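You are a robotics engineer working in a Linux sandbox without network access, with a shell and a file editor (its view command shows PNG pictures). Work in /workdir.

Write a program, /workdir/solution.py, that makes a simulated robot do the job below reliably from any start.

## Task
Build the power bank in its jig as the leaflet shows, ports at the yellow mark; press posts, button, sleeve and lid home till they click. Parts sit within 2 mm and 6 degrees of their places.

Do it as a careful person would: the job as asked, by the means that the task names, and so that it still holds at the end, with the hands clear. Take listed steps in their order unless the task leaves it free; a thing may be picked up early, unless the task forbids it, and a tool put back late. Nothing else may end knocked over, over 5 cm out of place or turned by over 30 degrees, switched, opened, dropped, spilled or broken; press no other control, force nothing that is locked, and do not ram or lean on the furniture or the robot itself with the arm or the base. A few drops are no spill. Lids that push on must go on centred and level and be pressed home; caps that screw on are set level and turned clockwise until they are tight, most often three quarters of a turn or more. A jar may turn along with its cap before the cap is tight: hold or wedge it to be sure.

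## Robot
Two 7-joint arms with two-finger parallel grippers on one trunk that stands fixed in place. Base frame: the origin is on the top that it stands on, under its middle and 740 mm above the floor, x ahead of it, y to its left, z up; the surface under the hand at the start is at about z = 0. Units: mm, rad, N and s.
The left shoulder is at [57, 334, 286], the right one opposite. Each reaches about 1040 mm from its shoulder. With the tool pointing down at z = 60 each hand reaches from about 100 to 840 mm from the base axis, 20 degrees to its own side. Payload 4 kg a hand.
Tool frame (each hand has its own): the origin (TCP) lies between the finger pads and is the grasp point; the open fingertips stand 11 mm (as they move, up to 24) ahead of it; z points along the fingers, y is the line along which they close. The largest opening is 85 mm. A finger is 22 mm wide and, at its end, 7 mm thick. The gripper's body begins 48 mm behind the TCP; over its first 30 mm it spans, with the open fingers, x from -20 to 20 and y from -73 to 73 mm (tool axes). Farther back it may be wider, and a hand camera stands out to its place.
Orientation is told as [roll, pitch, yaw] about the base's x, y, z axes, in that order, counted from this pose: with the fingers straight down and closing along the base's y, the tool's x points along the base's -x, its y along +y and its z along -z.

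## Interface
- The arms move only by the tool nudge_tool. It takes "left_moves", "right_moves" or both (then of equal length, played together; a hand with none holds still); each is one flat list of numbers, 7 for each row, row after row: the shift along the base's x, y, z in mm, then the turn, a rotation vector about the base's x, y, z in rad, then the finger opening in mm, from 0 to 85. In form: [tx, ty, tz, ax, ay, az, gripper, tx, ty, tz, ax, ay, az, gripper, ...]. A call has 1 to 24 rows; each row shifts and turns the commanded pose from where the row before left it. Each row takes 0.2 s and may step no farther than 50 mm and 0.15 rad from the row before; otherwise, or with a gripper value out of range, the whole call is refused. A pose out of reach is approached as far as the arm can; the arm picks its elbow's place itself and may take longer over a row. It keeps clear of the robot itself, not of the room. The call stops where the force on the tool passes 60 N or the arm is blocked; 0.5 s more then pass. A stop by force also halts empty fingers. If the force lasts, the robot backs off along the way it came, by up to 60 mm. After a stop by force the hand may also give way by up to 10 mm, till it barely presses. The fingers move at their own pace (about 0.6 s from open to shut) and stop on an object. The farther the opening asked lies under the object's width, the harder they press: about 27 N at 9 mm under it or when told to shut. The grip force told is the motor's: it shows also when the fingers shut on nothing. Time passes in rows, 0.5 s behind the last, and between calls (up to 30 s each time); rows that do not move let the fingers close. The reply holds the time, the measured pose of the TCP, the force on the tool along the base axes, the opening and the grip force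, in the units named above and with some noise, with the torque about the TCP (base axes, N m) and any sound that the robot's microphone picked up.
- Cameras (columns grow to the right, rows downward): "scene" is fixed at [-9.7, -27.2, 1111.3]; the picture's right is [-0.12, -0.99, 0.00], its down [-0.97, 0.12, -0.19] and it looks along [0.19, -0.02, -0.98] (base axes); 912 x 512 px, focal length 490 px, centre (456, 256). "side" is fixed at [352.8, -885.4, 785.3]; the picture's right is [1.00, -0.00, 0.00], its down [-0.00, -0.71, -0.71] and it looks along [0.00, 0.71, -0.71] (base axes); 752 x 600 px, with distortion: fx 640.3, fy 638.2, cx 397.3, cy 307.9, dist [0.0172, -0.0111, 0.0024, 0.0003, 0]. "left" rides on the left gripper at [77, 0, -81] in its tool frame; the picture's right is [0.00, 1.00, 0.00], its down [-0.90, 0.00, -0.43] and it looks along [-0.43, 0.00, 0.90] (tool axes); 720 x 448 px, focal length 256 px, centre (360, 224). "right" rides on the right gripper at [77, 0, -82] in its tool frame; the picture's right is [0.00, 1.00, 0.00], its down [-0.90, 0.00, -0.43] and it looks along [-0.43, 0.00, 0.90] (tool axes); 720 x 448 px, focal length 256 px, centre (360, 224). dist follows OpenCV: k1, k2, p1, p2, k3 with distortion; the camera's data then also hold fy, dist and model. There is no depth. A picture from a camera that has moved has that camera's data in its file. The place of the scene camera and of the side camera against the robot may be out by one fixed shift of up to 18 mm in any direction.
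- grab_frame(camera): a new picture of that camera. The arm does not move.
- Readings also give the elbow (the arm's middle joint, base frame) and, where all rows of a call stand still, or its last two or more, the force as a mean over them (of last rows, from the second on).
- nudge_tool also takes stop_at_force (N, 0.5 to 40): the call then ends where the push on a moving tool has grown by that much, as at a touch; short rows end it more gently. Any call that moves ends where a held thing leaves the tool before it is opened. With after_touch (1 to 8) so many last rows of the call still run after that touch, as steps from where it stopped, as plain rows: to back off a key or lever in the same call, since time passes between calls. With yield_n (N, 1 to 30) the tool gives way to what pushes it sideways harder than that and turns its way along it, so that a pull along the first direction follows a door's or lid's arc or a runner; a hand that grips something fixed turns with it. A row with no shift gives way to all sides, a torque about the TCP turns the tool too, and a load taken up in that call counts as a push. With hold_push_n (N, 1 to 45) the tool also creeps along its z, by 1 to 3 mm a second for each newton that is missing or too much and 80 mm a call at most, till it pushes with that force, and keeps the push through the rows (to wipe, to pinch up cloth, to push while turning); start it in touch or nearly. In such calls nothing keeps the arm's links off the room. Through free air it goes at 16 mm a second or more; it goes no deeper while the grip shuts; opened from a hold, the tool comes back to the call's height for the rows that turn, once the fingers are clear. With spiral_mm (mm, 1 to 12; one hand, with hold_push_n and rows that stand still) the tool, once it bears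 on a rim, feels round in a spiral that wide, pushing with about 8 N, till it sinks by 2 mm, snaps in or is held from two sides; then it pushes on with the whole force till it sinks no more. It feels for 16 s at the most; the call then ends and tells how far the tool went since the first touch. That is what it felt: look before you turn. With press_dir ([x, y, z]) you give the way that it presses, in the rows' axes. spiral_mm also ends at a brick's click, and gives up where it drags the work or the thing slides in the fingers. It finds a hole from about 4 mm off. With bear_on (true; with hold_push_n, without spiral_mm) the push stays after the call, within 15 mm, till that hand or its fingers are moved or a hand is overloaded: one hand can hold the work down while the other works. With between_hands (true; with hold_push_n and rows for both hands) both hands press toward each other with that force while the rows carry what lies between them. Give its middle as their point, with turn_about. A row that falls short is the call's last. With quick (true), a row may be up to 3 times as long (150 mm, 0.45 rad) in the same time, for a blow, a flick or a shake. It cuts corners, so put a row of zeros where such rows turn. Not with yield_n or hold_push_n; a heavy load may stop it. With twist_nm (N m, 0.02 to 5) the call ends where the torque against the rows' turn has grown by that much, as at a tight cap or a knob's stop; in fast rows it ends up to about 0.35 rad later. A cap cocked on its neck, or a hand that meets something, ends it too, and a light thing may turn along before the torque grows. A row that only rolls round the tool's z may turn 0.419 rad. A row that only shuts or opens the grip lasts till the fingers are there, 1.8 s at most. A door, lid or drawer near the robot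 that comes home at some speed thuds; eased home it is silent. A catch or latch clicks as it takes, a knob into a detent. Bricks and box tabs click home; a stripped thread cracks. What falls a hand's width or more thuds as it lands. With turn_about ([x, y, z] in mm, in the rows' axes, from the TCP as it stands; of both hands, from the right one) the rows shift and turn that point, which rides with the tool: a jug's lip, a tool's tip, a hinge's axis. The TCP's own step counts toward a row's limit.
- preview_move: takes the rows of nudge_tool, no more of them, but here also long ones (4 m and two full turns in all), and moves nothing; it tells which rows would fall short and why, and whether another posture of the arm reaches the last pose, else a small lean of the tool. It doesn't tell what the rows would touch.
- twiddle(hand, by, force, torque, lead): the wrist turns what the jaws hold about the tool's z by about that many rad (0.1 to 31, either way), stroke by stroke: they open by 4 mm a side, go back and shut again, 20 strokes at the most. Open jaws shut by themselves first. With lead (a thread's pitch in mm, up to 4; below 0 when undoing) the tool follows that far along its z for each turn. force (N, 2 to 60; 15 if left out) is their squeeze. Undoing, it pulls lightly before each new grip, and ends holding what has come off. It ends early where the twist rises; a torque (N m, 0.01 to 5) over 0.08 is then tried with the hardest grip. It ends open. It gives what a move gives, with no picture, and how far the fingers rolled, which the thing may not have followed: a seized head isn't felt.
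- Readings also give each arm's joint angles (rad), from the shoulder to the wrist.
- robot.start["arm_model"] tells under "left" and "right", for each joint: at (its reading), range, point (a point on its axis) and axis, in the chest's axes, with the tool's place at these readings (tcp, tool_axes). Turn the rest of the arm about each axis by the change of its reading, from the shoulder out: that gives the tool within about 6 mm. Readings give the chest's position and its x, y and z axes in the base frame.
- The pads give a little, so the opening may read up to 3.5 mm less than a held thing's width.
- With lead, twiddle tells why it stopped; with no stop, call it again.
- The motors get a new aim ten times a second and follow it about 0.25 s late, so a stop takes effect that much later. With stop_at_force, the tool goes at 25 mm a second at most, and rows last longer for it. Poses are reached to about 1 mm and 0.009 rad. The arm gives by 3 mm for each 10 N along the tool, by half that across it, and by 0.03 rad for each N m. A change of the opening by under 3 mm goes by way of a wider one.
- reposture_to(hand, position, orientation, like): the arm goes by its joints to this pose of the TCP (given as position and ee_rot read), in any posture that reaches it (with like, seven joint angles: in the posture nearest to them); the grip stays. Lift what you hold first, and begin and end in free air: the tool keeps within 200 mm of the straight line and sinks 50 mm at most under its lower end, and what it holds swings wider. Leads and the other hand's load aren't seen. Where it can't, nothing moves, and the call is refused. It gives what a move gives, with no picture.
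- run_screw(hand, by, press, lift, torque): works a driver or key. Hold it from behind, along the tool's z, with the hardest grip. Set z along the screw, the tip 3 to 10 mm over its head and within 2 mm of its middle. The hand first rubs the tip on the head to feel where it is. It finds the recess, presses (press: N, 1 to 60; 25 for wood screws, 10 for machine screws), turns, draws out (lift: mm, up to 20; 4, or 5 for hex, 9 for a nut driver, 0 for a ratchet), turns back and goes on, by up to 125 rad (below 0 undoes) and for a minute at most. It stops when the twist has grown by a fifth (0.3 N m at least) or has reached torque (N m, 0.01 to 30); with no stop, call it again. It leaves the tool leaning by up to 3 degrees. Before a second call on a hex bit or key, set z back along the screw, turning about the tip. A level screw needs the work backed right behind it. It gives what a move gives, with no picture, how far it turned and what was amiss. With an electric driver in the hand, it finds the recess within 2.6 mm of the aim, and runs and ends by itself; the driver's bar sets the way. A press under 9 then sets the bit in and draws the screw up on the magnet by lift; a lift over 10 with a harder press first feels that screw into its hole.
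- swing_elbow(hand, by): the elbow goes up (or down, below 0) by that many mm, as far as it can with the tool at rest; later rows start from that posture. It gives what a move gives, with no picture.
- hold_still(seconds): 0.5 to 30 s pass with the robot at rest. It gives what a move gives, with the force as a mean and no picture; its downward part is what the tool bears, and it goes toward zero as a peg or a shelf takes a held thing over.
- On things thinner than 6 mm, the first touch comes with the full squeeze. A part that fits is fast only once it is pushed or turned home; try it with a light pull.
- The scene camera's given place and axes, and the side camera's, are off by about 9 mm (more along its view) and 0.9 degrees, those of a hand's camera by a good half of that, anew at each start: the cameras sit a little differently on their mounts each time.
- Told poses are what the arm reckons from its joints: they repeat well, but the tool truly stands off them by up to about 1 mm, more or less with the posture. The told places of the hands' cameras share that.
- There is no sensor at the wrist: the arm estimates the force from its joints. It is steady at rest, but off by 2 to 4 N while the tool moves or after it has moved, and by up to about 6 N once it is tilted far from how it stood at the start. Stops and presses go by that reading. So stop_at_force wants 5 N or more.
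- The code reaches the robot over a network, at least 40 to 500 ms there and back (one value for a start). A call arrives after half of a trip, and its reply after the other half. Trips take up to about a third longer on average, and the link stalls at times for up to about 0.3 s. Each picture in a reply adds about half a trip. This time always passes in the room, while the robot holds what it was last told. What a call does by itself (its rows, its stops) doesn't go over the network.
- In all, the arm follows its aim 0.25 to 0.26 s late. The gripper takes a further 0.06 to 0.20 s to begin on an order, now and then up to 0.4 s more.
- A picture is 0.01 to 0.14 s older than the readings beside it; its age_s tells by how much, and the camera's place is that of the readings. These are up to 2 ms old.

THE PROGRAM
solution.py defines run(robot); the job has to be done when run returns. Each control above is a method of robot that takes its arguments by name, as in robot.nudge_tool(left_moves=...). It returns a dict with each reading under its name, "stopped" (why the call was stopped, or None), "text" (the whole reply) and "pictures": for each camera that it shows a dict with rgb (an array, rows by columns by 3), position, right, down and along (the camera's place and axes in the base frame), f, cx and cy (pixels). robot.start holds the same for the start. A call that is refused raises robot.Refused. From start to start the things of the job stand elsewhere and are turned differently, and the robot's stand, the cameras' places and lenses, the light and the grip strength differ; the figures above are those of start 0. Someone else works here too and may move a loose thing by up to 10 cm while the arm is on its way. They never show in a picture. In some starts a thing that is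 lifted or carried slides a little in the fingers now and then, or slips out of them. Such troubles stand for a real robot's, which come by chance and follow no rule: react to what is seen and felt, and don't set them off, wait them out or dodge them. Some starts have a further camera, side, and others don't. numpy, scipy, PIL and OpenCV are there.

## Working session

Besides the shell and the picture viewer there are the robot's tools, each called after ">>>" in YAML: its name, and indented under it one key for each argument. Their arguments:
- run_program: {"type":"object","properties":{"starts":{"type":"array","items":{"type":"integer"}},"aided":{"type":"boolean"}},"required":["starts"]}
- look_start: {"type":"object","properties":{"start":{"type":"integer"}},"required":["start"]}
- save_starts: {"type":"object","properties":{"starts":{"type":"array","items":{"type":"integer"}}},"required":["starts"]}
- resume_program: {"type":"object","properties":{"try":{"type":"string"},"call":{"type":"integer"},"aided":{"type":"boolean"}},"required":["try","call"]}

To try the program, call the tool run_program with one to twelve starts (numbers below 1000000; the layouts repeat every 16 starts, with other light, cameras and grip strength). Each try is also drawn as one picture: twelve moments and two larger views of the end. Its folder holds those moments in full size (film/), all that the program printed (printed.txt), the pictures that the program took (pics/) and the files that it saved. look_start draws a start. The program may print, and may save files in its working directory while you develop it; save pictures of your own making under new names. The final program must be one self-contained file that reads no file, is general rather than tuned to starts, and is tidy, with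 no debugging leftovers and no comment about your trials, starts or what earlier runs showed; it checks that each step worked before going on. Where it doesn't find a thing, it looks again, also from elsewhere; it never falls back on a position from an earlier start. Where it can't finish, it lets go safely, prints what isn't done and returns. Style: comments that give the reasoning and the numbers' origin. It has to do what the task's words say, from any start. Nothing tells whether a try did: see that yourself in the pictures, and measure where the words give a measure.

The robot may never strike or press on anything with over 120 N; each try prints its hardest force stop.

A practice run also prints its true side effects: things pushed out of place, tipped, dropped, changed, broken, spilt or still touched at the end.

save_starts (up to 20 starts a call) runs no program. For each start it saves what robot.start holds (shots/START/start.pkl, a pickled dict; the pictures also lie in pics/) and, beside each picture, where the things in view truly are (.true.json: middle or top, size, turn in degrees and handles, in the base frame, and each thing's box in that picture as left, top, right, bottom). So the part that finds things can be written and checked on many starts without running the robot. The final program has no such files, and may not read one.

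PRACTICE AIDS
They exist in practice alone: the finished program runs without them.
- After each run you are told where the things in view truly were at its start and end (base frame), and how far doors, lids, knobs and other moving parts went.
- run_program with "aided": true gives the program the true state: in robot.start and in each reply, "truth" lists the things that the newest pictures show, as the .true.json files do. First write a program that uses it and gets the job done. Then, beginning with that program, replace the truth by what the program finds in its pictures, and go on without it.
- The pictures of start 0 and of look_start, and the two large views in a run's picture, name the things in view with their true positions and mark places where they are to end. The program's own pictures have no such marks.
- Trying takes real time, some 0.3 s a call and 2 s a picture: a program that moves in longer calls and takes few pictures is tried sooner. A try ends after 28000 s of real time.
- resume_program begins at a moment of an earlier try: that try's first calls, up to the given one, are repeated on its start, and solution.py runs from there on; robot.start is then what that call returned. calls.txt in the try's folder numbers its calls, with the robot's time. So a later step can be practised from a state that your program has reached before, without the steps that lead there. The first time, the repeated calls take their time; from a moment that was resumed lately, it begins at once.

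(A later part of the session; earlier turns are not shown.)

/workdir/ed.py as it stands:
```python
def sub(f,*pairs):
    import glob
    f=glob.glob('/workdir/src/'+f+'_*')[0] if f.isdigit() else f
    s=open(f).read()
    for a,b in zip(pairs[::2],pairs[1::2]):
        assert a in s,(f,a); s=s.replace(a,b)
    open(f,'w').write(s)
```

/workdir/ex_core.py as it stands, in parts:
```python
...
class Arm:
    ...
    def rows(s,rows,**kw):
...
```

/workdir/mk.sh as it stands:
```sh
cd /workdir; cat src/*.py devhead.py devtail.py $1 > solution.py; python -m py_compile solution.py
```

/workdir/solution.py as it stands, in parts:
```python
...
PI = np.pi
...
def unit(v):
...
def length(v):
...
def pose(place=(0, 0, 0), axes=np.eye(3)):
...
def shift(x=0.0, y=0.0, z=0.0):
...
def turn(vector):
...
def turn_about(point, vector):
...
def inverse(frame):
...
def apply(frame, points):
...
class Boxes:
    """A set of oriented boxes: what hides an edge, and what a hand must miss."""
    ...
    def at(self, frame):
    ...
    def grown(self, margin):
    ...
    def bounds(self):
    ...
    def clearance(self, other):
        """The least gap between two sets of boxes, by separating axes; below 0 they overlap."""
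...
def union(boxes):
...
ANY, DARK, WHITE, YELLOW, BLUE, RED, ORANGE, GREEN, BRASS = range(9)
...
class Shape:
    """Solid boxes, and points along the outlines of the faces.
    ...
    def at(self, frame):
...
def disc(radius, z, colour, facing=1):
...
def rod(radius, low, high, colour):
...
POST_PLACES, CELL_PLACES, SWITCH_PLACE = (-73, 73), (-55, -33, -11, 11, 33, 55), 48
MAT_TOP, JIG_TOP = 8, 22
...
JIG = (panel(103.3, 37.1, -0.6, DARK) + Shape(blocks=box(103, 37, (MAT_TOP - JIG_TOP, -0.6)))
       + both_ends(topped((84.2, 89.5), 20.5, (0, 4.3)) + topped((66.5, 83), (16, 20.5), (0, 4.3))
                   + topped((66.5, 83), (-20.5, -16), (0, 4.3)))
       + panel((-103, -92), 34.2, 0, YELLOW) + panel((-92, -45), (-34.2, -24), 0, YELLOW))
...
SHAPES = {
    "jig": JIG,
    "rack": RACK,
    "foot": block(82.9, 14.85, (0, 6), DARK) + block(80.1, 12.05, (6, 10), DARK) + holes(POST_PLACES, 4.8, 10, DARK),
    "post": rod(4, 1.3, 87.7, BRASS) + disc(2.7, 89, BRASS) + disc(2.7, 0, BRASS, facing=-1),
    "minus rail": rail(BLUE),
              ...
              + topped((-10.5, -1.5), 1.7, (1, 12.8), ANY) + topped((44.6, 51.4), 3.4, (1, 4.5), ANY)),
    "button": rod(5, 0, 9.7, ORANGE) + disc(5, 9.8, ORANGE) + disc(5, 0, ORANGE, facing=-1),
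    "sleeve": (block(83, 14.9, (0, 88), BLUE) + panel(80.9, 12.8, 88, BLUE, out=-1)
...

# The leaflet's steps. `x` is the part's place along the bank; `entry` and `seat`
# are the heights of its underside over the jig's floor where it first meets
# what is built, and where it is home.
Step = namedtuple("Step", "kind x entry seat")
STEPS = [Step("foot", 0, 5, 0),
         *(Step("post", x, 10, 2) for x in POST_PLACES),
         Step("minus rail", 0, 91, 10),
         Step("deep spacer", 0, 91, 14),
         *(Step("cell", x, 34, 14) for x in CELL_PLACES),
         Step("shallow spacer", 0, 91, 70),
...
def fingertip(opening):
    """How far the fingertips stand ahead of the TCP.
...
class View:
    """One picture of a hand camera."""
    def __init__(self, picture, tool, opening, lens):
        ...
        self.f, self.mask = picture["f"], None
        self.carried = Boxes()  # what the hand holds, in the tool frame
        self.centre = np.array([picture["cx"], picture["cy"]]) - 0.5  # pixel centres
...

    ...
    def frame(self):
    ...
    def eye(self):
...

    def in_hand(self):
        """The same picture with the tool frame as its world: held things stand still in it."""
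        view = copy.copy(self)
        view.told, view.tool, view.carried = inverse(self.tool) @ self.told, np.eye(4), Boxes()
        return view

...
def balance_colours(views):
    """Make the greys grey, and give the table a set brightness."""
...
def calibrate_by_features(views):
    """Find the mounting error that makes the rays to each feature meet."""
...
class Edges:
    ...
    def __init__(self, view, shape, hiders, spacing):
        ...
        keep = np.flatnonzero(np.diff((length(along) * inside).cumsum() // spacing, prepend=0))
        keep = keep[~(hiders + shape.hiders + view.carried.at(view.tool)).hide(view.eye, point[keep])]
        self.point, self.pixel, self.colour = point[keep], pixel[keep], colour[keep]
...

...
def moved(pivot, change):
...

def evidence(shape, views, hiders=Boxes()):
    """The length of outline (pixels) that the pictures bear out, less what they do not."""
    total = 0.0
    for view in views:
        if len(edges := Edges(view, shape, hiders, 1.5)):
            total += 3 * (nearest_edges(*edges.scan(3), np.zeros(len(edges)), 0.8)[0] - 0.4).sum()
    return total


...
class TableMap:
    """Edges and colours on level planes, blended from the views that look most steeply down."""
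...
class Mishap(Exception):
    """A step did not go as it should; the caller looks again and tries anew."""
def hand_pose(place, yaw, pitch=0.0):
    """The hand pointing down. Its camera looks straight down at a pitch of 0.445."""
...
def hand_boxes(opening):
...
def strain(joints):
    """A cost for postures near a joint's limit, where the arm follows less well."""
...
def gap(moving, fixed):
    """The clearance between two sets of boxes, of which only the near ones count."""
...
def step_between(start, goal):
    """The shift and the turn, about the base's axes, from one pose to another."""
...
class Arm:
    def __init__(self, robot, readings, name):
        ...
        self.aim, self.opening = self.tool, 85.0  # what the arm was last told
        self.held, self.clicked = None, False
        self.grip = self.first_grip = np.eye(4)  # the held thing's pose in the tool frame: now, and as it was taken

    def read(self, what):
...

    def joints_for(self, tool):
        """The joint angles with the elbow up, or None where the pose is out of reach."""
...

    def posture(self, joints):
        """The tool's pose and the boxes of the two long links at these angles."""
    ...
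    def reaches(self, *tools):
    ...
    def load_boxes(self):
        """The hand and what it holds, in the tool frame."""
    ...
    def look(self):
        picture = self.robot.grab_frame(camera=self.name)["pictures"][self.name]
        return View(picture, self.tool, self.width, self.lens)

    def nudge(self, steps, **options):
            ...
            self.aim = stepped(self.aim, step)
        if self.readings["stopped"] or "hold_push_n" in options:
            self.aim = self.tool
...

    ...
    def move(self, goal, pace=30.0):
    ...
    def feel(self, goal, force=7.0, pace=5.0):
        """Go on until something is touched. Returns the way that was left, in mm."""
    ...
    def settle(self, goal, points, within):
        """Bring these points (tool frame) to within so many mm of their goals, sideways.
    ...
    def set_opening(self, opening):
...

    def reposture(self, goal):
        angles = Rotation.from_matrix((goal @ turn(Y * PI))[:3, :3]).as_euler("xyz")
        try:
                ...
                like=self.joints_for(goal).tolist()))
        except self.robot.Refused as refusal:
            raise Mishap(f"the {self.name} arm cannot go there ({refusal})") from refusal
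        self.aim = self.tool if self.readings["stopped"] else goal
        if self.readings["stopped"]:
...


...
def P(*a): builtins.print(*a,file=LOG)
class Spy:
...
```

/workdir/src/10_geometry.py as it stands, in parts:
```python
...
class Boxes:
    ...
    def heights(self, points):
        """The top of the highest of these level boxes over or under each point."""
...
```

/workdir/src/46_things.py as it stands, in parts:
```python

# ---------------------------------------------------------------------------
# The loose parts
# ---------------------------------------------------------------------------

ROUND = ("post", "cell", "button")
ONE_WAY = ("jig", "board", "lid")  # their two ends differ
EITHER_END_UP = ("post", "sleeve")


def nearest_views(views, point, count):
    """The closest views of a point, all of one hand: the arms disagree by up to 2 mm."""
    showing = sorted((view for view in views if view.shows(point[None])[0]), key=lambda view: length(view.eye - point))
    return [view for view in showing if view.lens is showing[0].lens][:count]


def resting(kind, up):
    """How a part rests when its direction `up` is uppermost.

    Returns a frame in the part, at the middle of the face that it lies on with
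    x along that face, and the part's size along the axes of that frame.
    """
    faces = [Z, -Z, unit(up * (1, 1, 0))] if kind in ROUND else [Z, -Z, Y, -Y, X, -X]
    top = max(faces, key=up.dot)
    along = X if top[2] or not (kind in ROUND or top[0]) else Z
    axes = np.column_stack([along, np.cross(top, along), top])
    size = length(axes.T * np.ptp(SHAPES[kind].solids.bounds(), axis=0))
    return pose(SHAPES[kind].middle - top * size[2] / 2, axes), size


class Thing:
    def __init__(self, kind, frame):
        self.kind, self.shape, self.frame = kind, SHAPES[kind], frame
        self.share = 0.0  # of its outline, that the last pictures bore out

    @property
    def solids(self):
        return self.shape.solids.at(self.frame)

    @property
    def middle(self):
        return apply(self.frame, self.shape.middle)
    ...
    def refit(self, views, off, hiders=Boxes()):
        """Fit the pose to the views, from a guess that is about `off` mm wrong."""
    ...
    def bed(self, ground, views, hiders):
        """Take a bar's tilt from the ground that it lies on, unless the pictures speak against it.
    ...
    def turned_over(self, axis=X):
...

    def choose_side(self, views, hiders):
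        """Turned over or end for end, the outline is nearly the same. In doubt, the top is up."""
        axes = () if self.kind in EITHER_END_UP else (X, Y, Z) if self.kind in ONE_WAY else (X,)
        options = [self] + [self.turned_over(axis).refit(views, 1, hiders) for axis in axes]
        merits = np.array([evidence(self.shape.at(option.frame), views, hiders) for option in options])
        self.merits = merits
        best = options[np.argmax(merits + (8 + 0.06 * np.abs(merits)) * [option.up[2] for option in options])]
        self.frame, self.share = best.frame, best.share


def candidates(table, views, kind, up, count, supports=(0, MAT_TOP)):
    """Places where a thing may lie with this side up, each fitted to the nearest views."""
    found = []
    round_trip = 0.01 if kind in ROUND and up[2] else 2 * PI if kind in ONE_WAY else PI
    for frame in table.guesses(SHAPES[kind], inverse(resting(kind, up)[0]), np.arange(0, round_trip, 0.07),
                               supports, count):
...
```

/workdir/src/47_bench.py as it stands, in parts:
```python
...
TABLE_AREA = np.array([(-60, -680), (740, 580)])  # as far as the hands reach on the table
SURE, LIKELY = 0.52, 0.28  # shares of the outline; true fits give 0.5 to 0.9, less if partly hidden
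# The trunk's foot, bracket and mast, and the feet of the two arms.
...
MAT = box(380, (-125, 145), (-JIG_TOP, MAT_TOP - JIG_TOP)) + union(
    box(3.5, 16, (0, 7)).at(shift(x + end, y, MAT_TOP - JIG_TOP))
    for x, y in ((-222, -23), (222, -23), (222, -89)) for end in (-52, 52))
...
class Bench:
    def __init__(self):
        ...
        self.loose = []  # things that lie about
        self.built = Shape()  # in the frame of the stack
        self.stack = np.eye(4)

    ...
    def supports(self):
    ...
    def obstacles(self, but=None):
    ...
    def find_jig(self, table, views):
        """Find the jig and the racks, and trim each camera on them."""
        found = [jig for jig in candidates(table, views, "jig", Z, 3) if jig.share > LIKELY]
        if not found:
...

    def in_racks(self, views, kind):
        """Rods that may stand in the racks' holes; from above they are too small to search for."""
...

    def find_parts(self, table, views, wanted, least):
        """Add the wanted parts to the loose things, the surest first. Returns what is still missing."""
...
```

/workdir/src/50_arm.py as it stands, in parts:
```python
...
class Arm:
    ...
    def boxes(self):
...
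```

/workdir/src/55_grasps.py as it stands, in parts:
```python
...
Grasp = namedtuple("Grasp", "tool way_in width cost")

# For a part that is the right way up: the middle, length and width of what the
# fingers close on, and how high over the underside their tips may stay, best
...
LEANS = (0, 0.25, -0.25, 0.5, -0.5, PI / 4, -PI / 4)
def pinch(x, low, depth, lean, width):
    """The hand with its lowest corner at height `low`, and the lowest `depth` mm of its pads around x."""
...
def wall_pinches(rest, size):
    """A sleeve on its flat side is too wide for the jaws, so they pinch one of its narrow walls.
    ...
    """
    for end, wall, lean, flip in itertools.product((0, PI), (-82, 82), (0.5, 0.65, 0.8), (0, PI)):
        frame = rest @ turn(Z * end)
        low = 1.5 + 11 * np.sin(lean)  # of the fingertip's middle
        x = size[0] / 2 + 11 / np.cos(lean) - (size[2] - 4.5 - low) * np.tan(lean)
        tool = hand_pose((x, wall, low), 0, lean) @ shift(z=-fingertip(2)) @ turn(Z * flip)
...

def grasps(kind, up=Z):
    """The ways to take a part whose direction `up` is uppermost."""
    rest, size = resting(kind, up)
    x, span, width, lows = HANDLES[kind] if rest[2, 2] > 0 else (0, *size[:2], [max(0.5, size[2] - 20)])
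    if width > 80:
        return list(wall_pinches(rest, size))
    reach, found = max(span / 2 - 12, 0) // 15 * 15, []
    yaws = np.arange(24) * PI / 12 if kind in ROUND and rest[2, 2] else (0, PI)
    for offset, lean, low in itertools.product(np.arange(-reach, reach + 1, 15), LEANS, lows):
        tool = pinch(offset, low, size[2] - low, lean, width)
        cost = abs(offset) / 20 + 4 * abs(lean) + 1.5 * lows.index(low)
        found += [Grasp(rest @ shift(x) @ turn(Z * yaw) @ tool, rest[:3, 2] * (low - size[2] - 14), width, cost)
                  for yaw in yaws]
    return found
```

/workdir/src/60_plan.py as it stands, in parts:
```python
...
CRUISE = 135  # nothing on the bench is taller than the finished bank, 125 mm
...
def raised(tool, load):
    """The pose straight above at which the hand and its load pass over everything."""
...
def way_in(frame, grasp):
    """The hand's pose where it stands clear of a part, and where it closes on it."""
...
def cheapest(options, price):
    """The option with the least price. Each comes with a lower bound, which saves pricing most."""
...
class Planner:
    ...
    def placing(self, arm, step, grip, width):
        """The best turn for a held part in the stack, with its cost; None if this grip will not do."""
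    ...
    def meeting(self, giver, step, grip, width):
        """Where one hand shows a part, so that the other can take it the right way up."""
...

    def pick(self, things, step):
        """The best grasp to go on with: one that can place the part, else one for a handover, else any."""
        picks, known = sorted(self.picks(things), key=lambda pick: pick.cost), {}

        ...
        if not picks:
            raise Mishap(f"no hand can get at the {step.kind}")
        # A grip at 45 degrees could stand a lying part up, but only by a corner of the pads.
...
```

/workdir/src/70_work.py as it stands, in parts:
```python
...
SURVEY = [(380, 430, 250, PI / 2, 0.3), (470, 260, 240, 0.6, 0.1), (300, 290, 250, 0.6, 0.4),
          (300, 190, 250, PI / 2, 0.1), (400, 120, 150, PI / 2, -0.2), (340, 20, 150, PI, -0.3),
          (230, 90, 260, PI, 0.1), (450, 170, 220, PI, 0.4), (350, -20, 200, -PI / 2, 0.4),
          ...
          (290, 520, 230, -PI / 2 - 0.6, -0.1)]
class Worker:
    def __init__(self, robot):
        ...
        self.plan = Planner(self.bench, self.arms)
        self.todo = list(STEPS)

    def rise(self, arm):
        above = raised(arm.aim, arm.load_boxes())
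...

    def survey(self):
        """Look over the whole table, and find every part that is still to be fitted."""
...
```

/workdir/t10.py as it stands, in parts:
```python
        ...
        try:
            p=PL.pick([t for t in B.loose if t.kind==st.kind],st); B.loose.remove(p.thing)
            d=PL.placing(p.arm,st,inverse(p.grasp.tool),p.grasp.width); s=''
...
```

View /tmp/a.png

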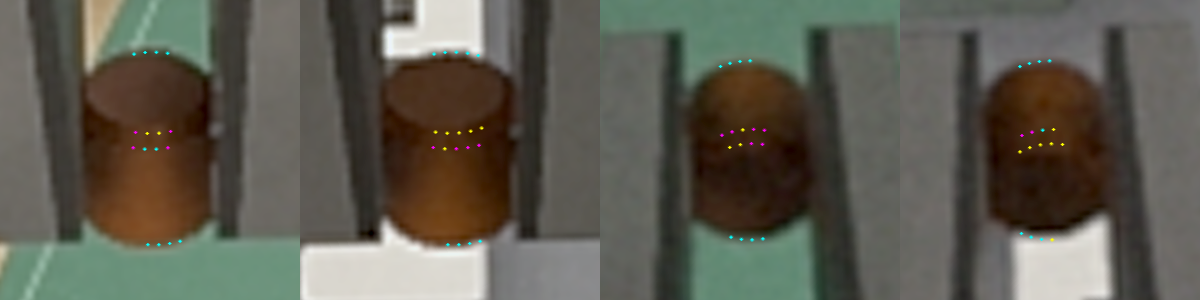

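```bash
cd /workdir; cp -r src /tmp/src_016; cat > /tmp/e.py <<'E'
import sys; sys.path.insert(0,'/workdir')
from ed import sub
sub('20','rod(5, 0, 9.7, ORANGE) + disc(5, 9.8, ORANGE)','rod(5, 0, 9.5, ORANGE) + disc(4.7, 9.8, ORANGE)',
'}\n\n\n\n# The leaflet','}\n\n# The leaflet')
sub('30','''    def in_hand(self):
        """The same picture with the tool frame as its world: held things stand still in it."""
        view = copy.copy(self)
        view.told, view.tool, view.carried = inverse(self.tool) @ self.told, np.eye(4), Boxes()
''','''    def in_hand(self, hiders):
        """The same picture with the tool frame as its world: held things stand still in it."""
        view, back = copy.copy(self), inverse(self.tool)
        view.told, view.tool, view.hiders = back @ self.told, np.eye(4), hiders.at(back)
''','self.carried = Boxes()  # what the hand holds, in the tool frame','self.hiders = Boxes()  # what is in the way in this picture only')
sub('40','view.carried.at(view.tool)','view.hiders','share\n\n\n\n\ndef evidence','share\n\n\ndef evidence')
s=open('/workdir/src/46_things.py').read()
a=s.index('    def choose_side'); b=s.index('def candidates')
s=s[:a]+'''    def choose_side(self, views, hiders):
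        """Turned over or end for end, only details differ. Returns whether it had been taken wrongly.

        In doubt, the top is up, or else the part stays as it was thought to be.
        """
        axes = () if self.kind in EITHER_END_UP or self.top_seen else (X, Y, Z) if self.kind in ONE_WAY else (X,)
        options = [self] + [self.turned_over(axis).refit(views, 1, hiders) for axis in axes]
        merits = np.array([evidence(self.shape.at(option.frame), views, hiders) for option in options])
        favour = [option.up[2] + 0.5 * (option is self) for option in options]
        best = options[np.argmax(merits + (8 + 0.06 * np.abs(merits)) * favour)]
        self.frame, self.share = best.frame, best.share
        return best is not self


'''+s[b:]
open('/workdir/src/46_things.py','w').write(s)
sub('46','that the last pictures bore out\n','that the last pictures bore out\n        self.top_seen = False  # whether a hand has looked straight at its top or underside\n',
'count, supports=(0, MAT_TOP)):','count, supports):')
s=open('/workdir/src/47_bench.py').read()
a=s.index('    def find_parts')
s=s[:a]+'''    def on_stack(self, views, step):
        """The step's part, if it has been left in or over its place; else None."""
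        turns = (0,) if step.kind in ROUND + ONE_WAY else (0, PI)
        things = [Thing(step.kind, self.stack @ shift(step.x, 0, height) @ turn(Z * yaw))
                  for height in np.arange(step.seat, step.entry + 5, 5) for yaw in turns]
        best = max((thing.refit(nearest_views(views, thing.middle, 5), 2, self.hiders()) for thing in things),
                   key=lambda thing: thing.share)
        return best if best.share > FAIR else None

    def add(self, thing, views):
        """Take a find into the loose things. What has toppled off the mat lies with its top away from it."""
        inside = apply(inverse(self.jig.frame), thing.middle)
        outward = self.jig.frame[:3, :2] @ (inside - np.clip(inside, *MAT.bounds()))[:2]
        if thing.frame[:3, 2] @ (Z + 0.5 * unit(outward)) < 0:
            thing = thing.turned_over().refit(views, 1, self.hiders())
        thing.choose_side(views, self.hiders())
        thing.bed(self.supports(), views, self.hiders())
        self.loose.append(thing)

    def find_parts(self, table, views, wanted, effort):
        """Add the wanted parts to the loose things, the surest first. Returns what is still missing.

        With an effort of 1 or 2, more places are tried and weaker finds accepted.
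        """
        wanted, found = Counter(wanted), []
        for up, needed in ((Z, SURE), (Y, SURE), (-Z, FAIR if effort < 2 else LIKELY)):
            for kind, count in wanted.items():
                if up is Z:
                    found += [(thing, False) for thing in self.in_racks(views, kind)]
                found += [(thing, True) for thing in candidates(table, views, kind, up, count + 4 + 6 * effort,
                                                                (0, MAT_TOP, JIG_TOP)[:2 + effort])]
            for thing, in_the_open in sorted(found, key=lambda entry: -entry[0].share):
                taken = self.hiders() if in_the_open else union(other.solids for other in self.loose)
                tried = any(length(thing.middle - place) < 12 for place in self.empty_places)
                if thing.share > (SURE if tried else needed) and wanted[thing.kind] and thing.solids.clearance(taken) > -3:
                    self.add(thing, nearest_views(views, thing.middle, 5))
                    wanted -= Counter([thing.kind])
        return wanted
'''
open('/workdir/src/47_bench.py','w').write(s)
sub('47','SURE, LIKELY = 0.52, 0.28  # shares of the outline; true fits give 0.5 to 0.9, less if partly hidden',
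'# Shares of an outline: a true fit has 0.5 to 0.9, less if partly hidden; patterned cloth can give 0.4.\nSURE, FAIR, LIKELY = 0.52, 0.44, 0.28',
'"jig", Z, 3)','"jig", Z, 3, (MAT_TOP,))',
'        self.built = Shape()','        self.empty_places = []  # where a find did not stand a closer look\n        self.built = Shape()',
'''        turns = (0,) if step.kind in ROUND + ONE_WAY else (0, PI)
        things = [Thing(step.kind, self.stack @ shift(step.x, 0, height) @ turn(Z * yaw))
                  for height in np.arange(step.seat, step.entry + 5, 5) for yaw in turns]
''','''        things = [Thing(step.kind, self.stack @ shift(step.x, 0, height))
                  for height in np.arange(step.seat, step.entry + 5, 5)]
''')
sub('50','''        self.held, self.clicked = None, False
        self.grip = self.first_grip = np.eye(4)  # the held thing's pose in the tool frame: now, and as it was taken
''','''        self.held, self.held_width, self.clicked = None, 0.0, False
        # The held thing's pose in the tool frame: as measured, and as expected from how it was taken.
        self.grip = self.expected_grip = np.eye(4)
        self.grip_views = []
''',
'''    def joints_for(''','''    def take(self, thing, grip):
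        self.held, self.held_width, self.grip_views = thing, self.width, []
        self.grip = self.expected_grip = grip

    def has_lost(self):
        return self.held is not None and self.width < max(self.held_width - 4, 0.8)

    def joints_for(''',
'''        return View(picture, self.tool, self.width, self.lens)
''','''        view = View(picture, self.tool, self.width, self.lens)
        if self.held:
            view.hiders = self.held.shape.solids.at(self.tool @ self.grip).grown(1)
        return view
''',
' or "hold_push_n" in options','',
'''        except self.robot.Refused as refusal:
            raise Mishap(f"the {self.name} arm cannot go there ({refusal})") from refusal
        self.aim''','''        except self.robot.Refused:
            self.sweep(goal)
        self.aim''',
'''    def reposture(self, goal):
''','''    def sweep(self, goal):
        """Go the way that evenly turning joints would, but by rows."""
        start, end = self.read("joint angles"), self.joints_for(goal)
        for joints in np.linspace(start, end, 2 + int(np.abs(end - start).max() / 0.25))[1:]:
            if not self.slide(self.posture(joints)[0]):
                return
        self.move(goal)

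    def reposture(self, goal):
''')
s=open('/workdir/src/55_grasps.py').read()
a=s.index('# For a part that is the right'); b=s.index('LEANS')
s=s[:a]+'''# What the fingers close on, for a part that is the right way up: its length and
# width, how high over the underside their tips may stay (best first), and its place.
# The board is too thin to pinch off the table; it is taken by one socket, or over all three.
Handle = namedtuple("Handle", "span width lows place", defaults=[np.eye(4)])
HANDLES = {"foot": [Handle(130, 29.7, [0.5])], "post": [Handle(8, 8, [60])],
           "minus rail": [Handle(130, 24, [-3, -0.5])], "plus rail": [Handle(130, 24, [-3, -0.5])],
           "deep spacer": [Handle(130, 24, [2, 10])], "cell": [Handle(18, 18, [37, 47])],
           "shallow spacer": [Handle(130, 24, [1, 6])], "button": [Handle(10, 10.5, [1.5, 4])],
           "board": [Handle(14, 6.8, [3.5], shift(-28)), Handle(7, 57.8, [4.5, 6.5], shift(-30.4) @ turn(Z * PI / 2))],
           "sleeve": [Handle(130, 29.8, [60])], "lid": [Handle(130, 30, [4])]}
'''+s[b:s.index('def grasps')]+'''def grasps(kind, up=Z):
    """The ways to take a part whose direction `up` is uppermost."""
    rest, size = resting(kind, up)
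    handles = HANDLES[kind] if rest[2, 2] > 0 else [Handle(*size[:2], [max(0.5, size[2] - 20)])]
    if handles[0].width > 80:
        return list(wall_pinches(rest, size))
    yaws, found = np.arange(24) * PI / 12 if kind in ROUND and rest[2, 2] else (0, PI), []
    for rank, (span, width, lows, place) in enumerate(handles):
        reach = max(span / 2 - 12, 0) // 15 * 15
        for offset, lean, low in itertools.product(np.arange(-reach, reach + 1, 15), LEANS, lows):
            tool = pinch(offset, low, size[2] - low, lean, width)
            cost = 3 * rank + abs(offset) / 20 + 4 * abs(lean) + 1.5 * lows.index(low)
            found += [Grasp(rest @ place @ turn(Z * yaw) @ tool, rest[:3, 2] * (low - size[2] - 14), width, cost)
                      for yaw in yaws]
    return found


'''
open('/workdir/src/55_grasps.py','w').write(s)
sub('55','itertools.product((0, PI), (-82, 82)','itertools.product((-PI / 2, PI / 2), (-82, 82)','x = size[0] / 2 + 11','x = size[1] / 2 + 11')
s=open('/workdir/src/60_plan.py').read().rstrip('\n')+'''

    def setting_down(self, arm):
        """A pose for the held part on free, level ground: the right way up if the hand can do that."""
        thing, ground, fixed, options = arm.held, self.bench.ground(), self.bench.obstacles(), []
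        for rank, up in enumerate((Z, -arm.grip[2, :3])):
            rest = inverse(resting(thing.kind, up)[0])
            for x, y, yaw in itertools.product(range(170, 560, 35), range(-300, 301, 40), np.arange(8) * PI / 4):
                place = shift(x, y, ground.heights((x, y, 0))[0]) @ turn(Z * yaw) @ rest
                tool = place @ inverse(arm.grip)
                if tool[2, 2] < -0.6 and arm.reaches(tool, shift(z=CRUISE) @ tool):
                    options.append((5 * rank + strain(arm.joints_for(tool)) + abs(y - 180 * arm.side) / 200, (place, tool)))

        def price(cost, place, tool):
            part, hand = thing.shape.solids.at(place), hand_boxes(round(arm.width) + 14).at(tool)
            level = np.ptp(ground.heights(part.grown(8).corners())) == 0 and gap(part, ground) > -0.5
            free = gap(hand, ground) > -2 and gap(part, fixed) > 25 and gap(hand + hand.at(shift(z=60)), fixed) > 8
            return (cost, place) if level and free else None

        if best := cheapest(options, price):
            return best[1]
        raise Mishap(f"there is no room to put the {thing.kind} down")


'''
open('/workdir/src/60_plan.py','w').write(s)

s=open('/workdir/src/70_work.py').read()
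s=s[:s.index('    def survey')]+'''    def missing(self):
        return Counter(step.kind for step in self.todo) - Counter(thing.kind for thing in self.bench.loose)

    def survey(self):
        """Look over the whole table for the parts that are still to be fitted; if need be, from new places again."""
        views = []
        for effort, offset in enumerate((shift(), shift(-35, 30, 15), shift(15, -40, -25))):
            for arm in self.arms:
                views += self.tour(arm, [offset @ hand_pose((x, y * arm.side, z), yaw * arm.side, pitch)
                                         for x, y, z, yaw, pitch in SURVEY])
                if not self.bench.jig:
                    own = [view for view in views if view.lens is arm.lens]
                    balance_colours(own)
                    calibrate_by_features(own)
            table = TableMap(views, *TABLE_AREA)
            if not self.bench.jig:
                self.bench.find_jig(table, views)
            if self.bench.jig:
                self.bench.loose = []
                if not self.bench.find_parts(table, views, self.missing(), effort):
                    return

    def look_around(self, place):
        """Views of a place from above and from four sides."""
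        arm, poses = self.arms[int(place[1] < 0)], []
        for dx, dy in ((0, 0), (-70, 80), (70, 80), (70, -80), (-70, -80)):
            options = [hand_pose((place[0] + dx, place[1] + dy, 200), yaw, 0.25) @ shift(-50) for yaw in range(6)]
            options = [tool for tool in options if arm.reaches(tool)
                       and gap(hand_boxes(85).at(tool), self.bench.obstacles()) > 15]
            poses += sorted(options, key=lambda tool: strain(arm.joints_for(tool)))[:1]
        return self.tour(arm, poses)

    def measure_grip(self, arm):
        """Look how the held part sits in the fingers. Returns the view."""
        thing, view = arm.held, arm.look()
        if arm.has_lost():
            raise Mishap(f"the {thing.kind} has slipped out of the fingers")
        newest = view.in_hand(self.bench.built.hiders.at(self.bench.stack))
        pads = shift(z=fingertip(arm.width) - 8)
        # The flat pads leave a part free only to slide along them and to swing about y.
        spread = (0.7, 0.7, 1.5, 0.008, 0.015, 1e-4) if thing.kind in ROUND else (2, 1, 1.5, 0.008, 0.04, 0.012)

        def fitted(guess, views):
            return fit(thing.shape, guess, views, spread, pivot=pads)

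        grip, share = fitted(arm.expected_grip, [newest])
        if share < max(SURE, thing.share - 0.15):
            down = -unit(arm.tool[2, :3] * (1, 0, 1))
            for slide, angle in itertools.product(range(-8, 33, 4), (0, -0.06, 0.06, -0.15, 0.15, -0.27, 0.27)):
                guess = pose(down * slide) @ turn_about(pads[:3, 3], Y * angle) @ arm.grip
                other, other_share = fitted(guess, [newest])
                if other_share > share + 0.06:
                    arm.expected_grip, grip, share = other, other, other_share
        if share < LIKELY:
            raise Mishap(f"the {thing.kind} does not sit in the fingers as it should")
        # As long as it has not moved, the pictures before help with their other backgrounds.
        corners = thing.shape.solids.corners()
        steady = length(apply(grip, corners) - apply(arm.grip, corners)).max() < 1.5
        arm.grip_views = (arm.grip_views[-2:] if steady else []) + [newest]
        arm.grip, thing.share = fitted(arm.expected_grip, arm.grip_views)
        thing.frame = arm.tool @ arm.grip
        return view

    def aim_at(self, arm, thing, hiders, views):
        """Take one more look at a part, and refit it to the looks so far."""
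        views.append(arm.look())
        if Thing(thing.kind, thing.frame).refit(views[-1:], 2, hiders).share < max(0.5 * thing.share, 0.25):
            self.bench.empty_places.append(thing.middle)
            raise Mishap(f"the {thing.kind} is not where it was seen")
        thing.refit(views, 2, hiders)

    def close_on(self, arm, thing, grasp):
        """From where the fingers stand clear, go in and grip."""
        clear, closed = way_in(thing.frame, grasp)
        arm.move(clear)
        if arm.feel(closed) > 2.5:
            arm.slide(clear)
            raise Mishap(f"the fingers met something on their way to the {thing.kind}")
        if self.readings["stopped"]:
            arm.move(pose(unit(clear[:3, 3] - closed[:3, 3]) * 1.5) @ arm.tool)
        # The first pinch pushes the part to the middle and may cock it; the second finds it lying square.
        arm.set_opening(0)
        arm.set_opening(max(arm.width, grasp.width) + 4)
        arm.set_opening(0)
        if not max(grasp.width - 3.5, 0.8) < arm.width < grasp.width + 2:
            arm.set_opening(max(arm.width, grasp.width) + 8)
            arm.slide(clear)
            raise Mishap(f"the fingers did not close properly on the {thing.kind}")
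        # The jaws have centred the part and turned it square to them; the rest is as it was seen.
        error = step_between(np.eye(4), inverse(arm.tool) @ closed) * (1, 0, 1, 0, 1, 0)
        arm.take(thing, moved(np.eye(4), error) @ inverse(grasp.tool))

    def aside(self, arm, tool):
        """A pose beside this one, for a second line of sight."""
        options = [raised(tool @ shift(y=y), hand_boxes(0)) for y in (45, -45, 0)]
        return max(options, key=lambda option: (arm.reaches(option),
                                                min(gap(hand_boxes(85).at(option), self.bench.obstacles()), 15)))

    def pick_up(self, step):
        if not any(thing.kind == step.kind for thing in self.bench.loose):
            self.survey()
        _, arm, thing, grasp, opening = self.plan.pick(step)
        above = raised(way_in(thing.frame, grasp)[0], hand_boxes(0))
        arm.set_opening(opening)
        self.go_over(arm, self.aside(arm, above))
        self.bench.loose.remove(thing)
        self.last_seen, hiders, views = thing.middle, self.bench.hiders(), []
        self.aim_at(arm, thing, hiders, views)
        thing.bed(self.bench.supports(), views, hiders)
        clear = way_in(thing.frame, grasp)[0]
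        arm.move(raised(clear, arm.load_boxes()))
        arm.move(clear, pace=20)
        self.aim_at(arm, thing, hiders, views)
        turned = thing.choose_side(views, hiders)
        thing.bed(self.bench.supports(), views, hiders)
        if turned:
            self.bench.loose.append(thing)
        else:
            self.close_on(arm, thing, grasp)
            self.rise(arm)
            self.measure_grip(arm)
        self.last_seen = None

    def hand_over(self, giver, meeting):
        taker, thing, grasp = self.plan.other(giver), giver.held, meeting.grasp
        self.go_over(giver, meeting.giver_tool)
        self.measure_grip(giver)
        hiders, views = hand_boxes(round(giver.width)).at(giver.tool), []
        away = way_in(thing.frame, grasp)[0] @ shift(z=-70)
        taker.set_opening(grasp.width + 14)
        self.travel(taker, away)
        try:
            # The taker goes by its own pictures, as the two arms disagree by up to 2 mm.
            for stop in (self.aside(taker, away), away @ shift(z=65)):
                taker.move(stop)
                self.aim_at(taker, thing, hiders, views)
            before = thing.frame
            turned, thing.top_seen = thing.choose_side(views, hiders), True
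            if turned:
                giver.take(thing, giver.grip @ inverse(before) @ thing.frame)
                return
            self.close_on(taker, thing, grasp)
        finally:
            if not taker.held:
                taker.move(away)
        self.let_go(giver)
        giver.move(giver.aim @ shift(z=-90))
        self.measure_grip(taker)

    @staticmethod
    def let_go(arm):
        arm.held = None
        arm.set_opening(arm.width + 8)

    def set_down(self, arm):
        thing, place = arm.held, self.plan.setting_down(arm)
        goal = place @ inverse(arm.grip)
        self.go_over(arm, goal)
        arm.feel(shift(z=8) @ goal)
        arm.feel(shift(z=-5) @ goal, force=5, pace=1.5)
        self.let_go(arm)
        arm.move(arm.aim @ shift(z=-45), pace=10)
        thing.frame = place
        self.bench.loose.append(thing)

    def holder(self):
        return next((arm for arm in self.arms if arm.held), None)

    def fetch(self, step):
        """Get the part into a hand that can place it. Returns that arm and the part's place in the stack."""
        for _ in range(9):
            if not (arm := self.holder()):
                self.pick_up(step)
            elif placing := self.plan.placing(arm, step, arm.grip, arm.width):
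                return arm, placing[1]
            elif meeting := self.plan.meeting(arm, step, arm.grip, arm.width):
                self.hand_over(arm, meeting)
            else:
                self.set_down(arm)
        raise Mishap(f"found no grip to place the {step.kind} with")


'''
open('/workdir/src/70_work.py','w').write(s)
sub('70','''        self.todo = list(STEPS)
''','''        self.todo = list(STEPS)
        self.last_seen = None  # where to look, should the part in hand go astray
''')
sub('60','def pick(self, things, step):','def pick(self, step):',
'''        picks, known = sorted(''','''        things = [thing for thing in self.bench.loose if thing.kind == step.kind]
        picks, known = sorted(''',
'''            raise Mishap(f"no hand can get at the {step.kind}")''','''            raise Mishap(f"no hand can get at the {step.kind}" if things else f"no {step.kind} is to be seen")''')
open('/workdir/src/80_build.py','w').write('''# ---------------------------------------------------------------------------
# Building
# ---------------------------------------------------------------------------

# The parts that click: where the fingertips press, from the part's middle, and
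# their opening. Opened by 21 mm, the two 7 mm tips stand on the sleeve's long walls.
CLICKING = {"post": ((0,), 0), "button": ((0,), 0), "sleeve": ((0, -45, 45), 21), "lid": ((12, -70, 70), 0)}
# Offsets in the hand's axes for feeling for a hole. Its camera judges x worst.
PROBES = ((0, 0), (1.3, 0), (-1.3, 0), (0, 1.1), (0, -1.1), (2.8, 0), (-2.8, 0))
TOLERANCE = 2.0  # mm, from the task


def guided_points(kind):
    """Where a part's underside meets its guides."""
    return [(0, 0, 0)] if kind in ROUND else [(x, 0, 0) for x in POST_PLACES]


class Builder(Worker):
    def measure_stack(self, views):
        """The stack has a mm of play in the jig, and each arm's reckoning is off by as much."""
        bench = self.bench
        shape, hiders = (bench.built, bench.jig.shape.hiders) if len(bench.built.marks) else (JIG, Boxes())
        stack, share = fit(shape, bench.jig.frame, views, (1.5, 1.5, 0.7, 0.003, 0.003, 0.01), hiders.at(bench.jig.frame))
        if share < LIKELY:
            raise Mishap("what is in the jig does not look as it was built")
        bench.stack = stack

    def height(self, arm):
        """How high the held part's underside is over the jig's floor, at its higher end."""
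        return apply(inverse(self.bench.stack) @ arm.tool @ arm.grip, guided_points(arm.held.kind))[:, 2].max()

    def lower(self, arm, height, force=7.0, pace=2.0):
        """Lower the held part to this height, or until it touches. Returns the view from there."""
        arm.feel(shift(z=height - self.height(arm)) @ arm.aim, force, pace)
        return self.measure_grip(arm)

    def thread(self, arm, step, place):
        """Bring the part into its guides. It is measured in the same pictures as the stack, so errors cancel."""
        def hand_at(height):
            return shift(z=height - step.seat) @ self.bench.stack @ place @ inverse(arm.grip)

        self.go_over(arm, hand_at(step.entry))
        views = [self.measure_grip(arm)]
        for side in (-35, 35):
            arm.move(raised(pose(self.bench.stack[:3, 1] * side) @ hand_at(step.entry), arm.load_boxes()))
            views.append(self.measure_grip(arm))
        self.measure_stack(views)
        arm.move(raised(hand_at(step.entry), arm.load_boxes()))
        arm.clicked = False
        views.append(self.lower(arm, step.entry + 8, pace=5))
        self.measure_stack(views)
        for probe in PROBES:
            offset = pose(arm.tool[:3, :2] @ probe * (1, 1, 0))
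            arm.move(shift(z=step.entry + 8 - self.height(arm)) @ arm.aim, pace=5)
            arm.settle(offset @ hand_at(step.entry + 5), apply(arm.grip, guided_points(step.kind)), 0.3)
            self.lower(arm, step.entry - 5.5)
            if arm.clicked or self.height(arm) < step.entry - 2.5:
                return
        raise Mishap(f"the {step.kind} does not go in")

    def seat(self, arm, step):
        """Push the threaded part down in the grip and let go. Returns whether it is home."""
        def home():
            return arm.clicked if step.kind in CLICKING else self.height(arm) < step.seat + TOLERANCE

        for force in (7, 16 if step.kind in CLICKING else 7):
            if not arm.clicked:
                self.lower(arm, step.seat - 10, force, pace=2.5)
            if done := home():
                break
        self.let_go(arm)
        arm.move(shift(z=25) @ arm.aim, pace=10)
        return done

    def pressing_pose(self, place, opening):
        """The arm, best the one already there, and its pose with the fingertips at this place in the stack."""
        options = [(arm, self.bench.stack @ hand_pose(place + Z * fingertip(opening), yaw))
                   for arm in self.arms for yaw in (0, PI)]
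        options = [(arm, tool) for arm, tool in options if arm.reaches(tool, raised(tool, hand_boxes(0)))]
        if not options:
            raise Mishap("no hand can press there")
        return min(options, key=lambda option: length(step_between(option[0].aim, option[1]) * (1, 1, 1, 60, 60, 60)))

    def press(self, step):
        """Press a part that is in its guides home with the fingertips, harder each time."""
        spots, opening = CLICKING.get(step.kind, ((0,) if step.kind in ROUND else (-6, -45, 45), 0))
        solids = SHAPES[step.kind].solids
        for force, spot in itertools.product((22, 34) if step.kind in CLICKING else (8, 16), spots):
            place = np.array([step.x + spot, 0, step.seat + solids.heights(X * spot)[0]])
            arm, goal = self.pressing_pose(place, opening)
            self.go_over(arm, goal)
            arm.set_opening(opening)
            arm.clicked = False
            arm.feel(shift(z=10) @ goal)
            arm.feel(shift(z=-15) @ goal, force, pace=2)
            proud = arm.tool[2, 3] - goal[2, 3]
            self.rise(arm)
            # Pressed in the middle, a part is down only if both its ends are.
            if arm.clicked or (step.kind not in CLICKING and spot == spots[0] and proud < TOLERANCE):
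                return
        raise Mishap(f"the {step.kind} does not go home")

    def recover(self, step, regrip):
        """Get clear after a mishap and find out where the part is. Returns whether that is in its guides."""
        for arm in self.arms:
            if arm.has_lost():
                self.last_seen, arm.held = arm.tool[:3, 3], None
            self.rise(arm)
        if arm := self.holder():
            self.last_seen = None
            if regrip:
                self.set_down(arm)
            else:
                self.measure_grip(arm)
        elif self.last_seen is not None:
            place, self.last_seen = self.last_seen, None
            views = self.look_around(place)
            if thing := self.bench.on_stack(views, step):
                if (inverse(self.bench.stack) @ thing.frame)[2, 3] < step.entry - 2.5:
                    return True
                self.bench.loose.append(thing)
            else:
                self.bench.find_parts(TableMap(views, place[:2] - 230, place[:2] + 230), views, [step.kind], 1)
        return False

    def fit_part(self, step):
        arm, place = self.fetch(step)
        self.thread(arm, step, place)
        self.last_seen = apply(self.bench.stack, X * step.x)
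        if not self.seat(arm, step):
            self.press(step)
        self.rise(arm)

    def do_step(self, step):
        for attempt in range(9):
            try:
                if attempt and self.recover(step, regrip=attempt % 2 == 0):
                    self.last_seen = apply(self.bench.stack, X * step.x)
                    self.press(step)
                else:
                    self.fit_part(step)
                self.last_seen = None
                self.bench.built += SHAPES[step.kind].at(shift(step.x, 0, step.seat))
                return True
            except Mishap as mishap:
                print(f"{step.kind}: {mishap}")
        return False

    def withdraw(self):
        for arm in sorted(self.arms, key=lambda arm: not arm.held):
            try:
                if arm.held:
                    self.set_down(arm)
                self.park(arm)
            except Mishap as mishap:
                print(mishap)

    def build(self):
        self.survey()
        while self.bench.jig and self.todo and self.do_step(self.todo[0]):
            self.todo.pop(0)
        self.withdraw()
        if self.todo:
            print("Not fitted:", ", ".join(step.kind for step in self.todo))
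        else:
            print("The power bank is built.")


def run(robot):
    Builder(robot).build()
''')
E
python /tmp/e.py
cat > devtail.py <<'E'

import builtins,traceback
def print(*a): P('>>',*a)
_NAMES={'case foot':'foot','minus rail':'minus rail','deep cell spacer':'deep spacer','shallow cell spacer':'shallow spacer','plus rail':'plus rail','charging board':'board','round cell':'cell','brass post':'post','push button':'button','case sleeve':'sleeve','case lid':'lid'}
def d6(a,b):
    s=step_between(a,b); return '[%.1f %.1f %.1f|%d %d %d]'%(*s[:3],*(s[3:]*1000))
def wrap(cls,name,before=None,after=None):
    f=getattr(cls,name)
    def g(s,*a,**k):
        c=before(s,*a,**k) if before else None; r=f(s,*a,**k)
        if after: after(s,c,r,*a,**k)
        return r
    setattr(cls,name,g)
STATE=open('state.seq','wb')
def dump(s,what):
    b=s.bench; pickle.dump(dict(what=what,n=SPY.n,calls=SPY.calls,todo=len(s.todo),jig=b.jig.frame,racks=[r.frame for r in b.racks],stack=b.stack,loose=[(t.kind,t.frame,t.share) for t in b.loose],arms={a.name:dict(error=a.lens.error,gain=a.lens.gain,grip=a.grip,held=a.held and a.held.kind,opening=a.opening) for a in s.arms}),STATE); STATE.flush()
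def tr(kind,p):
    c=sorted([t for t in SPY.truth or [] if _NAMES.get(t['name'])==kind],key=lambda t:length(p-t['centre'])); return c[0] if c else None
def tnear(kind,p):
    c=tr(kind,p); return 'truth %d %d z%d-%d y%d t%d'%(*c['centre'][:2],*np.array(c['foot_top_z'])-22,c['yaw'],c['tilt']) if c else ''
_fit,_ev=fit,evidence; LAST={}; EV=[]
def fit(*a,**k):
    r=_fit(*a,**k); LAST['q']=r[1]; LAST['n']=LAST.get('n',0)+1; return r
def evidence(*a,**k):
    EV.append(_ev(*a,**k)); return EV[-1]
def _step(s,st): SPY.tag=st.kind; P('== %s %d  t=%d call=%d pic=%d'%(st.kind,st.x,s.readings['clock'],SPY.calls,SPY.n)); dump(s,'step')
wrap(Builder,'do_step',_step)
wrap(Worker,'survey',None,lambda s,c,r:P('survey',len(s.bench.loose),'of',len(s.todo),s.bench.jig.frame[:3,3],'pics',SPY.n,[(t.kind,t.middle.astype(int).tolist(),round(float(t.share),2)) for t in s.bench.loose if t.share<.46]))
wrap(Planner,'pick',None,lambda s,c,r,*a:P(' pick',r.arm.name,r.thing.middle.astype(int),'c%.1f g%.1f o%d q%.2f'%(r.cost,r.grasp.cost,r.opening-r.grasp.width,r.thing.share)))
wrap(Worker,'aim_at',lambda s,a,t,*x:t.frame,lambda s,c,r,a,t,*x:P('  aim #%d'%(SPY.n-1),d6(c,t.frame),'q%.2f'%t.share,tnear(t.kind,t.middle)))
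wrap(Thing,'choose_side',lambda s,*a:EV.clear(),lambda s,c,r,v,*a:len(EV)>1 and (r or SPY.tag) and P('  side',s.kind,np.array(EV).astype(int),'up %.1f'%s.up[2],'TURNED' if r else ''))
def _grip(s,c,r,a):
    t=tr(a.held.kind,a.held.middle); st=step_between(c[0],a.grip); big=length(st[:3])>2.5 or length(st[3:])>.035
    P('  GRIP' if big else '  grip','#%d'%(SPY.n-1),d6(c[0],a.grip),'q%.2f w%.1f'%(a.held.share,a.width),'searched' if LAST['n']-c[1]>5 else '',(a.tool[:3,:3].T@(a.held.middle-t['centre'])).round(1) if t else ''); dump(s,'grip')
wrap(Worker,'measure_grip',lambda s,a:(a.grip,LAST['n']),_grip)
wrap(Worker,'hand_over',lambda s,a,m:P(' handover',m.giver_tool[:3,3].astype(int),m.giver_tool[:3,2],'call',SPY.calls))
wrap(Worker,'set_down',lambda s,a:P(' SET DOWN call',SPY.calls))
wrap(Arm,'sweep',lambda s,g:P('  sweep',s.name,g[:3,3].astype(int)))
wrap(Builder,'measure_stack',None,lambda s,c,r,*a:(P('  stack',d6(s.bench.jig.frame,s.bench.stack),'q%.2f'%LAST['q']),dump(s,'stack')))
wrap(Builder,'lower',None,lambda s,c,r,a,h,*x,**k:(s.readings['stopped'] or s.height(a)>h+2.5) and P('  %s at %.1f (aim %.1f)'%('touch' if h<s.todo[0].seat else 'MISS',s.height(a),h),tnear(a.held.kind,a.held.middle)))
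wrap(Builder,'press',lambda s,st:P('  PRESS call',SPY.calls))
wrap(Bench,'on_stack',None,lambda s,c,r,*a:P('  on stack',r and (r.middle,r.share)))
wrap(Builder,'recover',lambda s,*a,**k:P('  recover call',SPY.calls,'pic',SPY.n,[(x.tool[:3,3].astype(int).tolist(),x.width) for x in s.arms if x.held]))
class Stop(BaseException): pass
def _rec(s,*a,**k):
    s.nrec=getattr(s,'nrec',0)+1
    if s.nrec>10: raise Stop()
wrap(Builder,'recover',_rec)
def main(B): B.build()
def run(robot):
    global SPY
    SPY=Spy(robot); t0=time.time()
    try: main(Builder(SPY))
    except (Exception,Stop): P(traceback.format_exc())
    P('end t=%d real=%d cpu=%d'%(SPY.last['clock'],time.time()-t0,time.process_time()))
E
sed -i 's/PL.pick(\[t for t in B.loose if t.kind==st.kind\],st)/PL.pick(st)/' t10.py
sh mk.sh; python -m pyflakes solution.py 2>&1 | head; export OMP_NUM_THREADS=1; (python t10.py 3 & python t10.py 7 8; wait)
```

```text
python3.13: No module named pyflakes
7 14s foot l c5.6 g2.0 o14 0s | deep  l c3.4 g1.0 o14 0s | cell l c5.4 g2.0 o14 1s | cell l c4.3 g0.8 o14 2s HO 1.8 g1.5 | cell l c11.9 g2.0 o14 1s HO 6.8 g3.5 | plus  r c5.0 g2.0 o14 0s | board r c8.5 g5.0 o14 0s
3 15s cell r c4.8 g2.0 o14 0s | board r c3.9 g1.0 o14 0s | sleev r c4.0 g0.6 o14 1s HO 1.6 g1.5
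8 17s foot r c5.2 g1.0 o14 0s | deep  r c3.8 g1.5 o14 0s | cell r c5.2 g2.0 o14 0s | board r c6.6 g3.0 o14 0s | butto r c5.3 g2.0 o9 1s
```

```bash
cd /workdir; cat > /tmp/e.py <<'E'
import sys; sys.path.insert(0,'/workdir')
from ed import sub
sub('70','''        arm.set_opening(opening)
        self.go_over(arm, self.aside(arm, above))
''','''        self.go_over(arm, self.aside(arm, above))
        arm.set_opening(opening)
''','''        options = [raised(tool @ shift(y=y), hand_boxes(0)) for y in (45, -45, 0)]
        return max(options, key=lambda option: (arm.reaches(option),
                                                min(gap(hand_boxes(85).at(option), self.bench.obstacles()), 15)))
''','''        fixed = self.bench.obstacles() + (self.holder().boxes() if self.holder() else Boxes())
        options = [raised(tool @ shift(y=y), hand_boxes(0)) for y in (45, -45, 0)]
        return max(options, key=lambda option: (arm.reaches(option), min(gap(hand_boxes(85).at(option), fixed), 15)))
''')
sub('80','''until it touches. Returns the view from there."""
        arm.feel(shift(z=height - self.height(arm)) @ arm.aim, force, pace)
        return self.measure_grip(arm)
''','''until it touches."""
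        arm.feel(shift(z=height - self.height(arm)) @ arm.aim, force, pace)

    def is_below(self, arm, height):
        """Whether the held part has got this far down; it may have given way in the fingers instead."""
        self.measure_grip(arm)
        return self.height(arm) < height
''','''        arm.clicked = False
        views.append(self.lower(arm, step.entry + 8, pace=5))
        self.measure_stack(views)
''','''        self.lower(arm, step.entry + 8, pace=5)
        self.measure_stack(views + [self.measure_grip(arm)])
        arm.clicked = False
''','arm.clicked or self.height(arm) < step.entry - 2.5','arm.clicked or self.is_below(arm, step.entry - 2.5)',
'''        def home():
            return arm.clicked if step.kind in CLICKING else self.height(arm) < step.seat + TOLERANCE

        for force in (7, 16 if step.kind in CLICKING else 7):
            if not arm.clicked:
                self.lower(arm, step.seat - 10, force, pace=2.5)
            if done := home():
                break
        self.let_go(arm)
        arm.move(shift(z=25) @ arm.aim, pace=10)
        return done
''','''        clicks, home = step.kind in CLICKING, arm.clicked
        # Whatever happens, it is not drawn out again: the stack might come with it.
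        with contextlib.suppress(Mishap):
            for force in (7, 16 if clicks else 7):
                if not home:
                    self.lower(arm, step.seat - 10, force, pace=2.5)
                    home = arm.clicked if clicks else self.is_below(arm, step.seat + TOLERANCE)
        self.let_go(arm)
        arm.move(shift(z=25) @ arm.aim, pace=10)
        return home
''')
sub('10','import copy','import contextlib\nimport copy')
E
python /tmp/e.py; sh mk.sh; cat > lg.sh <<'E'
# brief log: only steps with something unusual
for d in /workdir/runs/$1_start${2:-*}; do echo "#### $(basename $d)"; awk '/^==/{h=$0;p="";next} /^ pick/{p=$0;next} /aim #|  grip #|  stack|touch at|heard snap|  side/ && !/TURNED/{next} {if(h){print h;h=""} if(p){print p;p=""} print}' $d/log.txt | cut -c1-210; done
E
```

```text
(no output)
```

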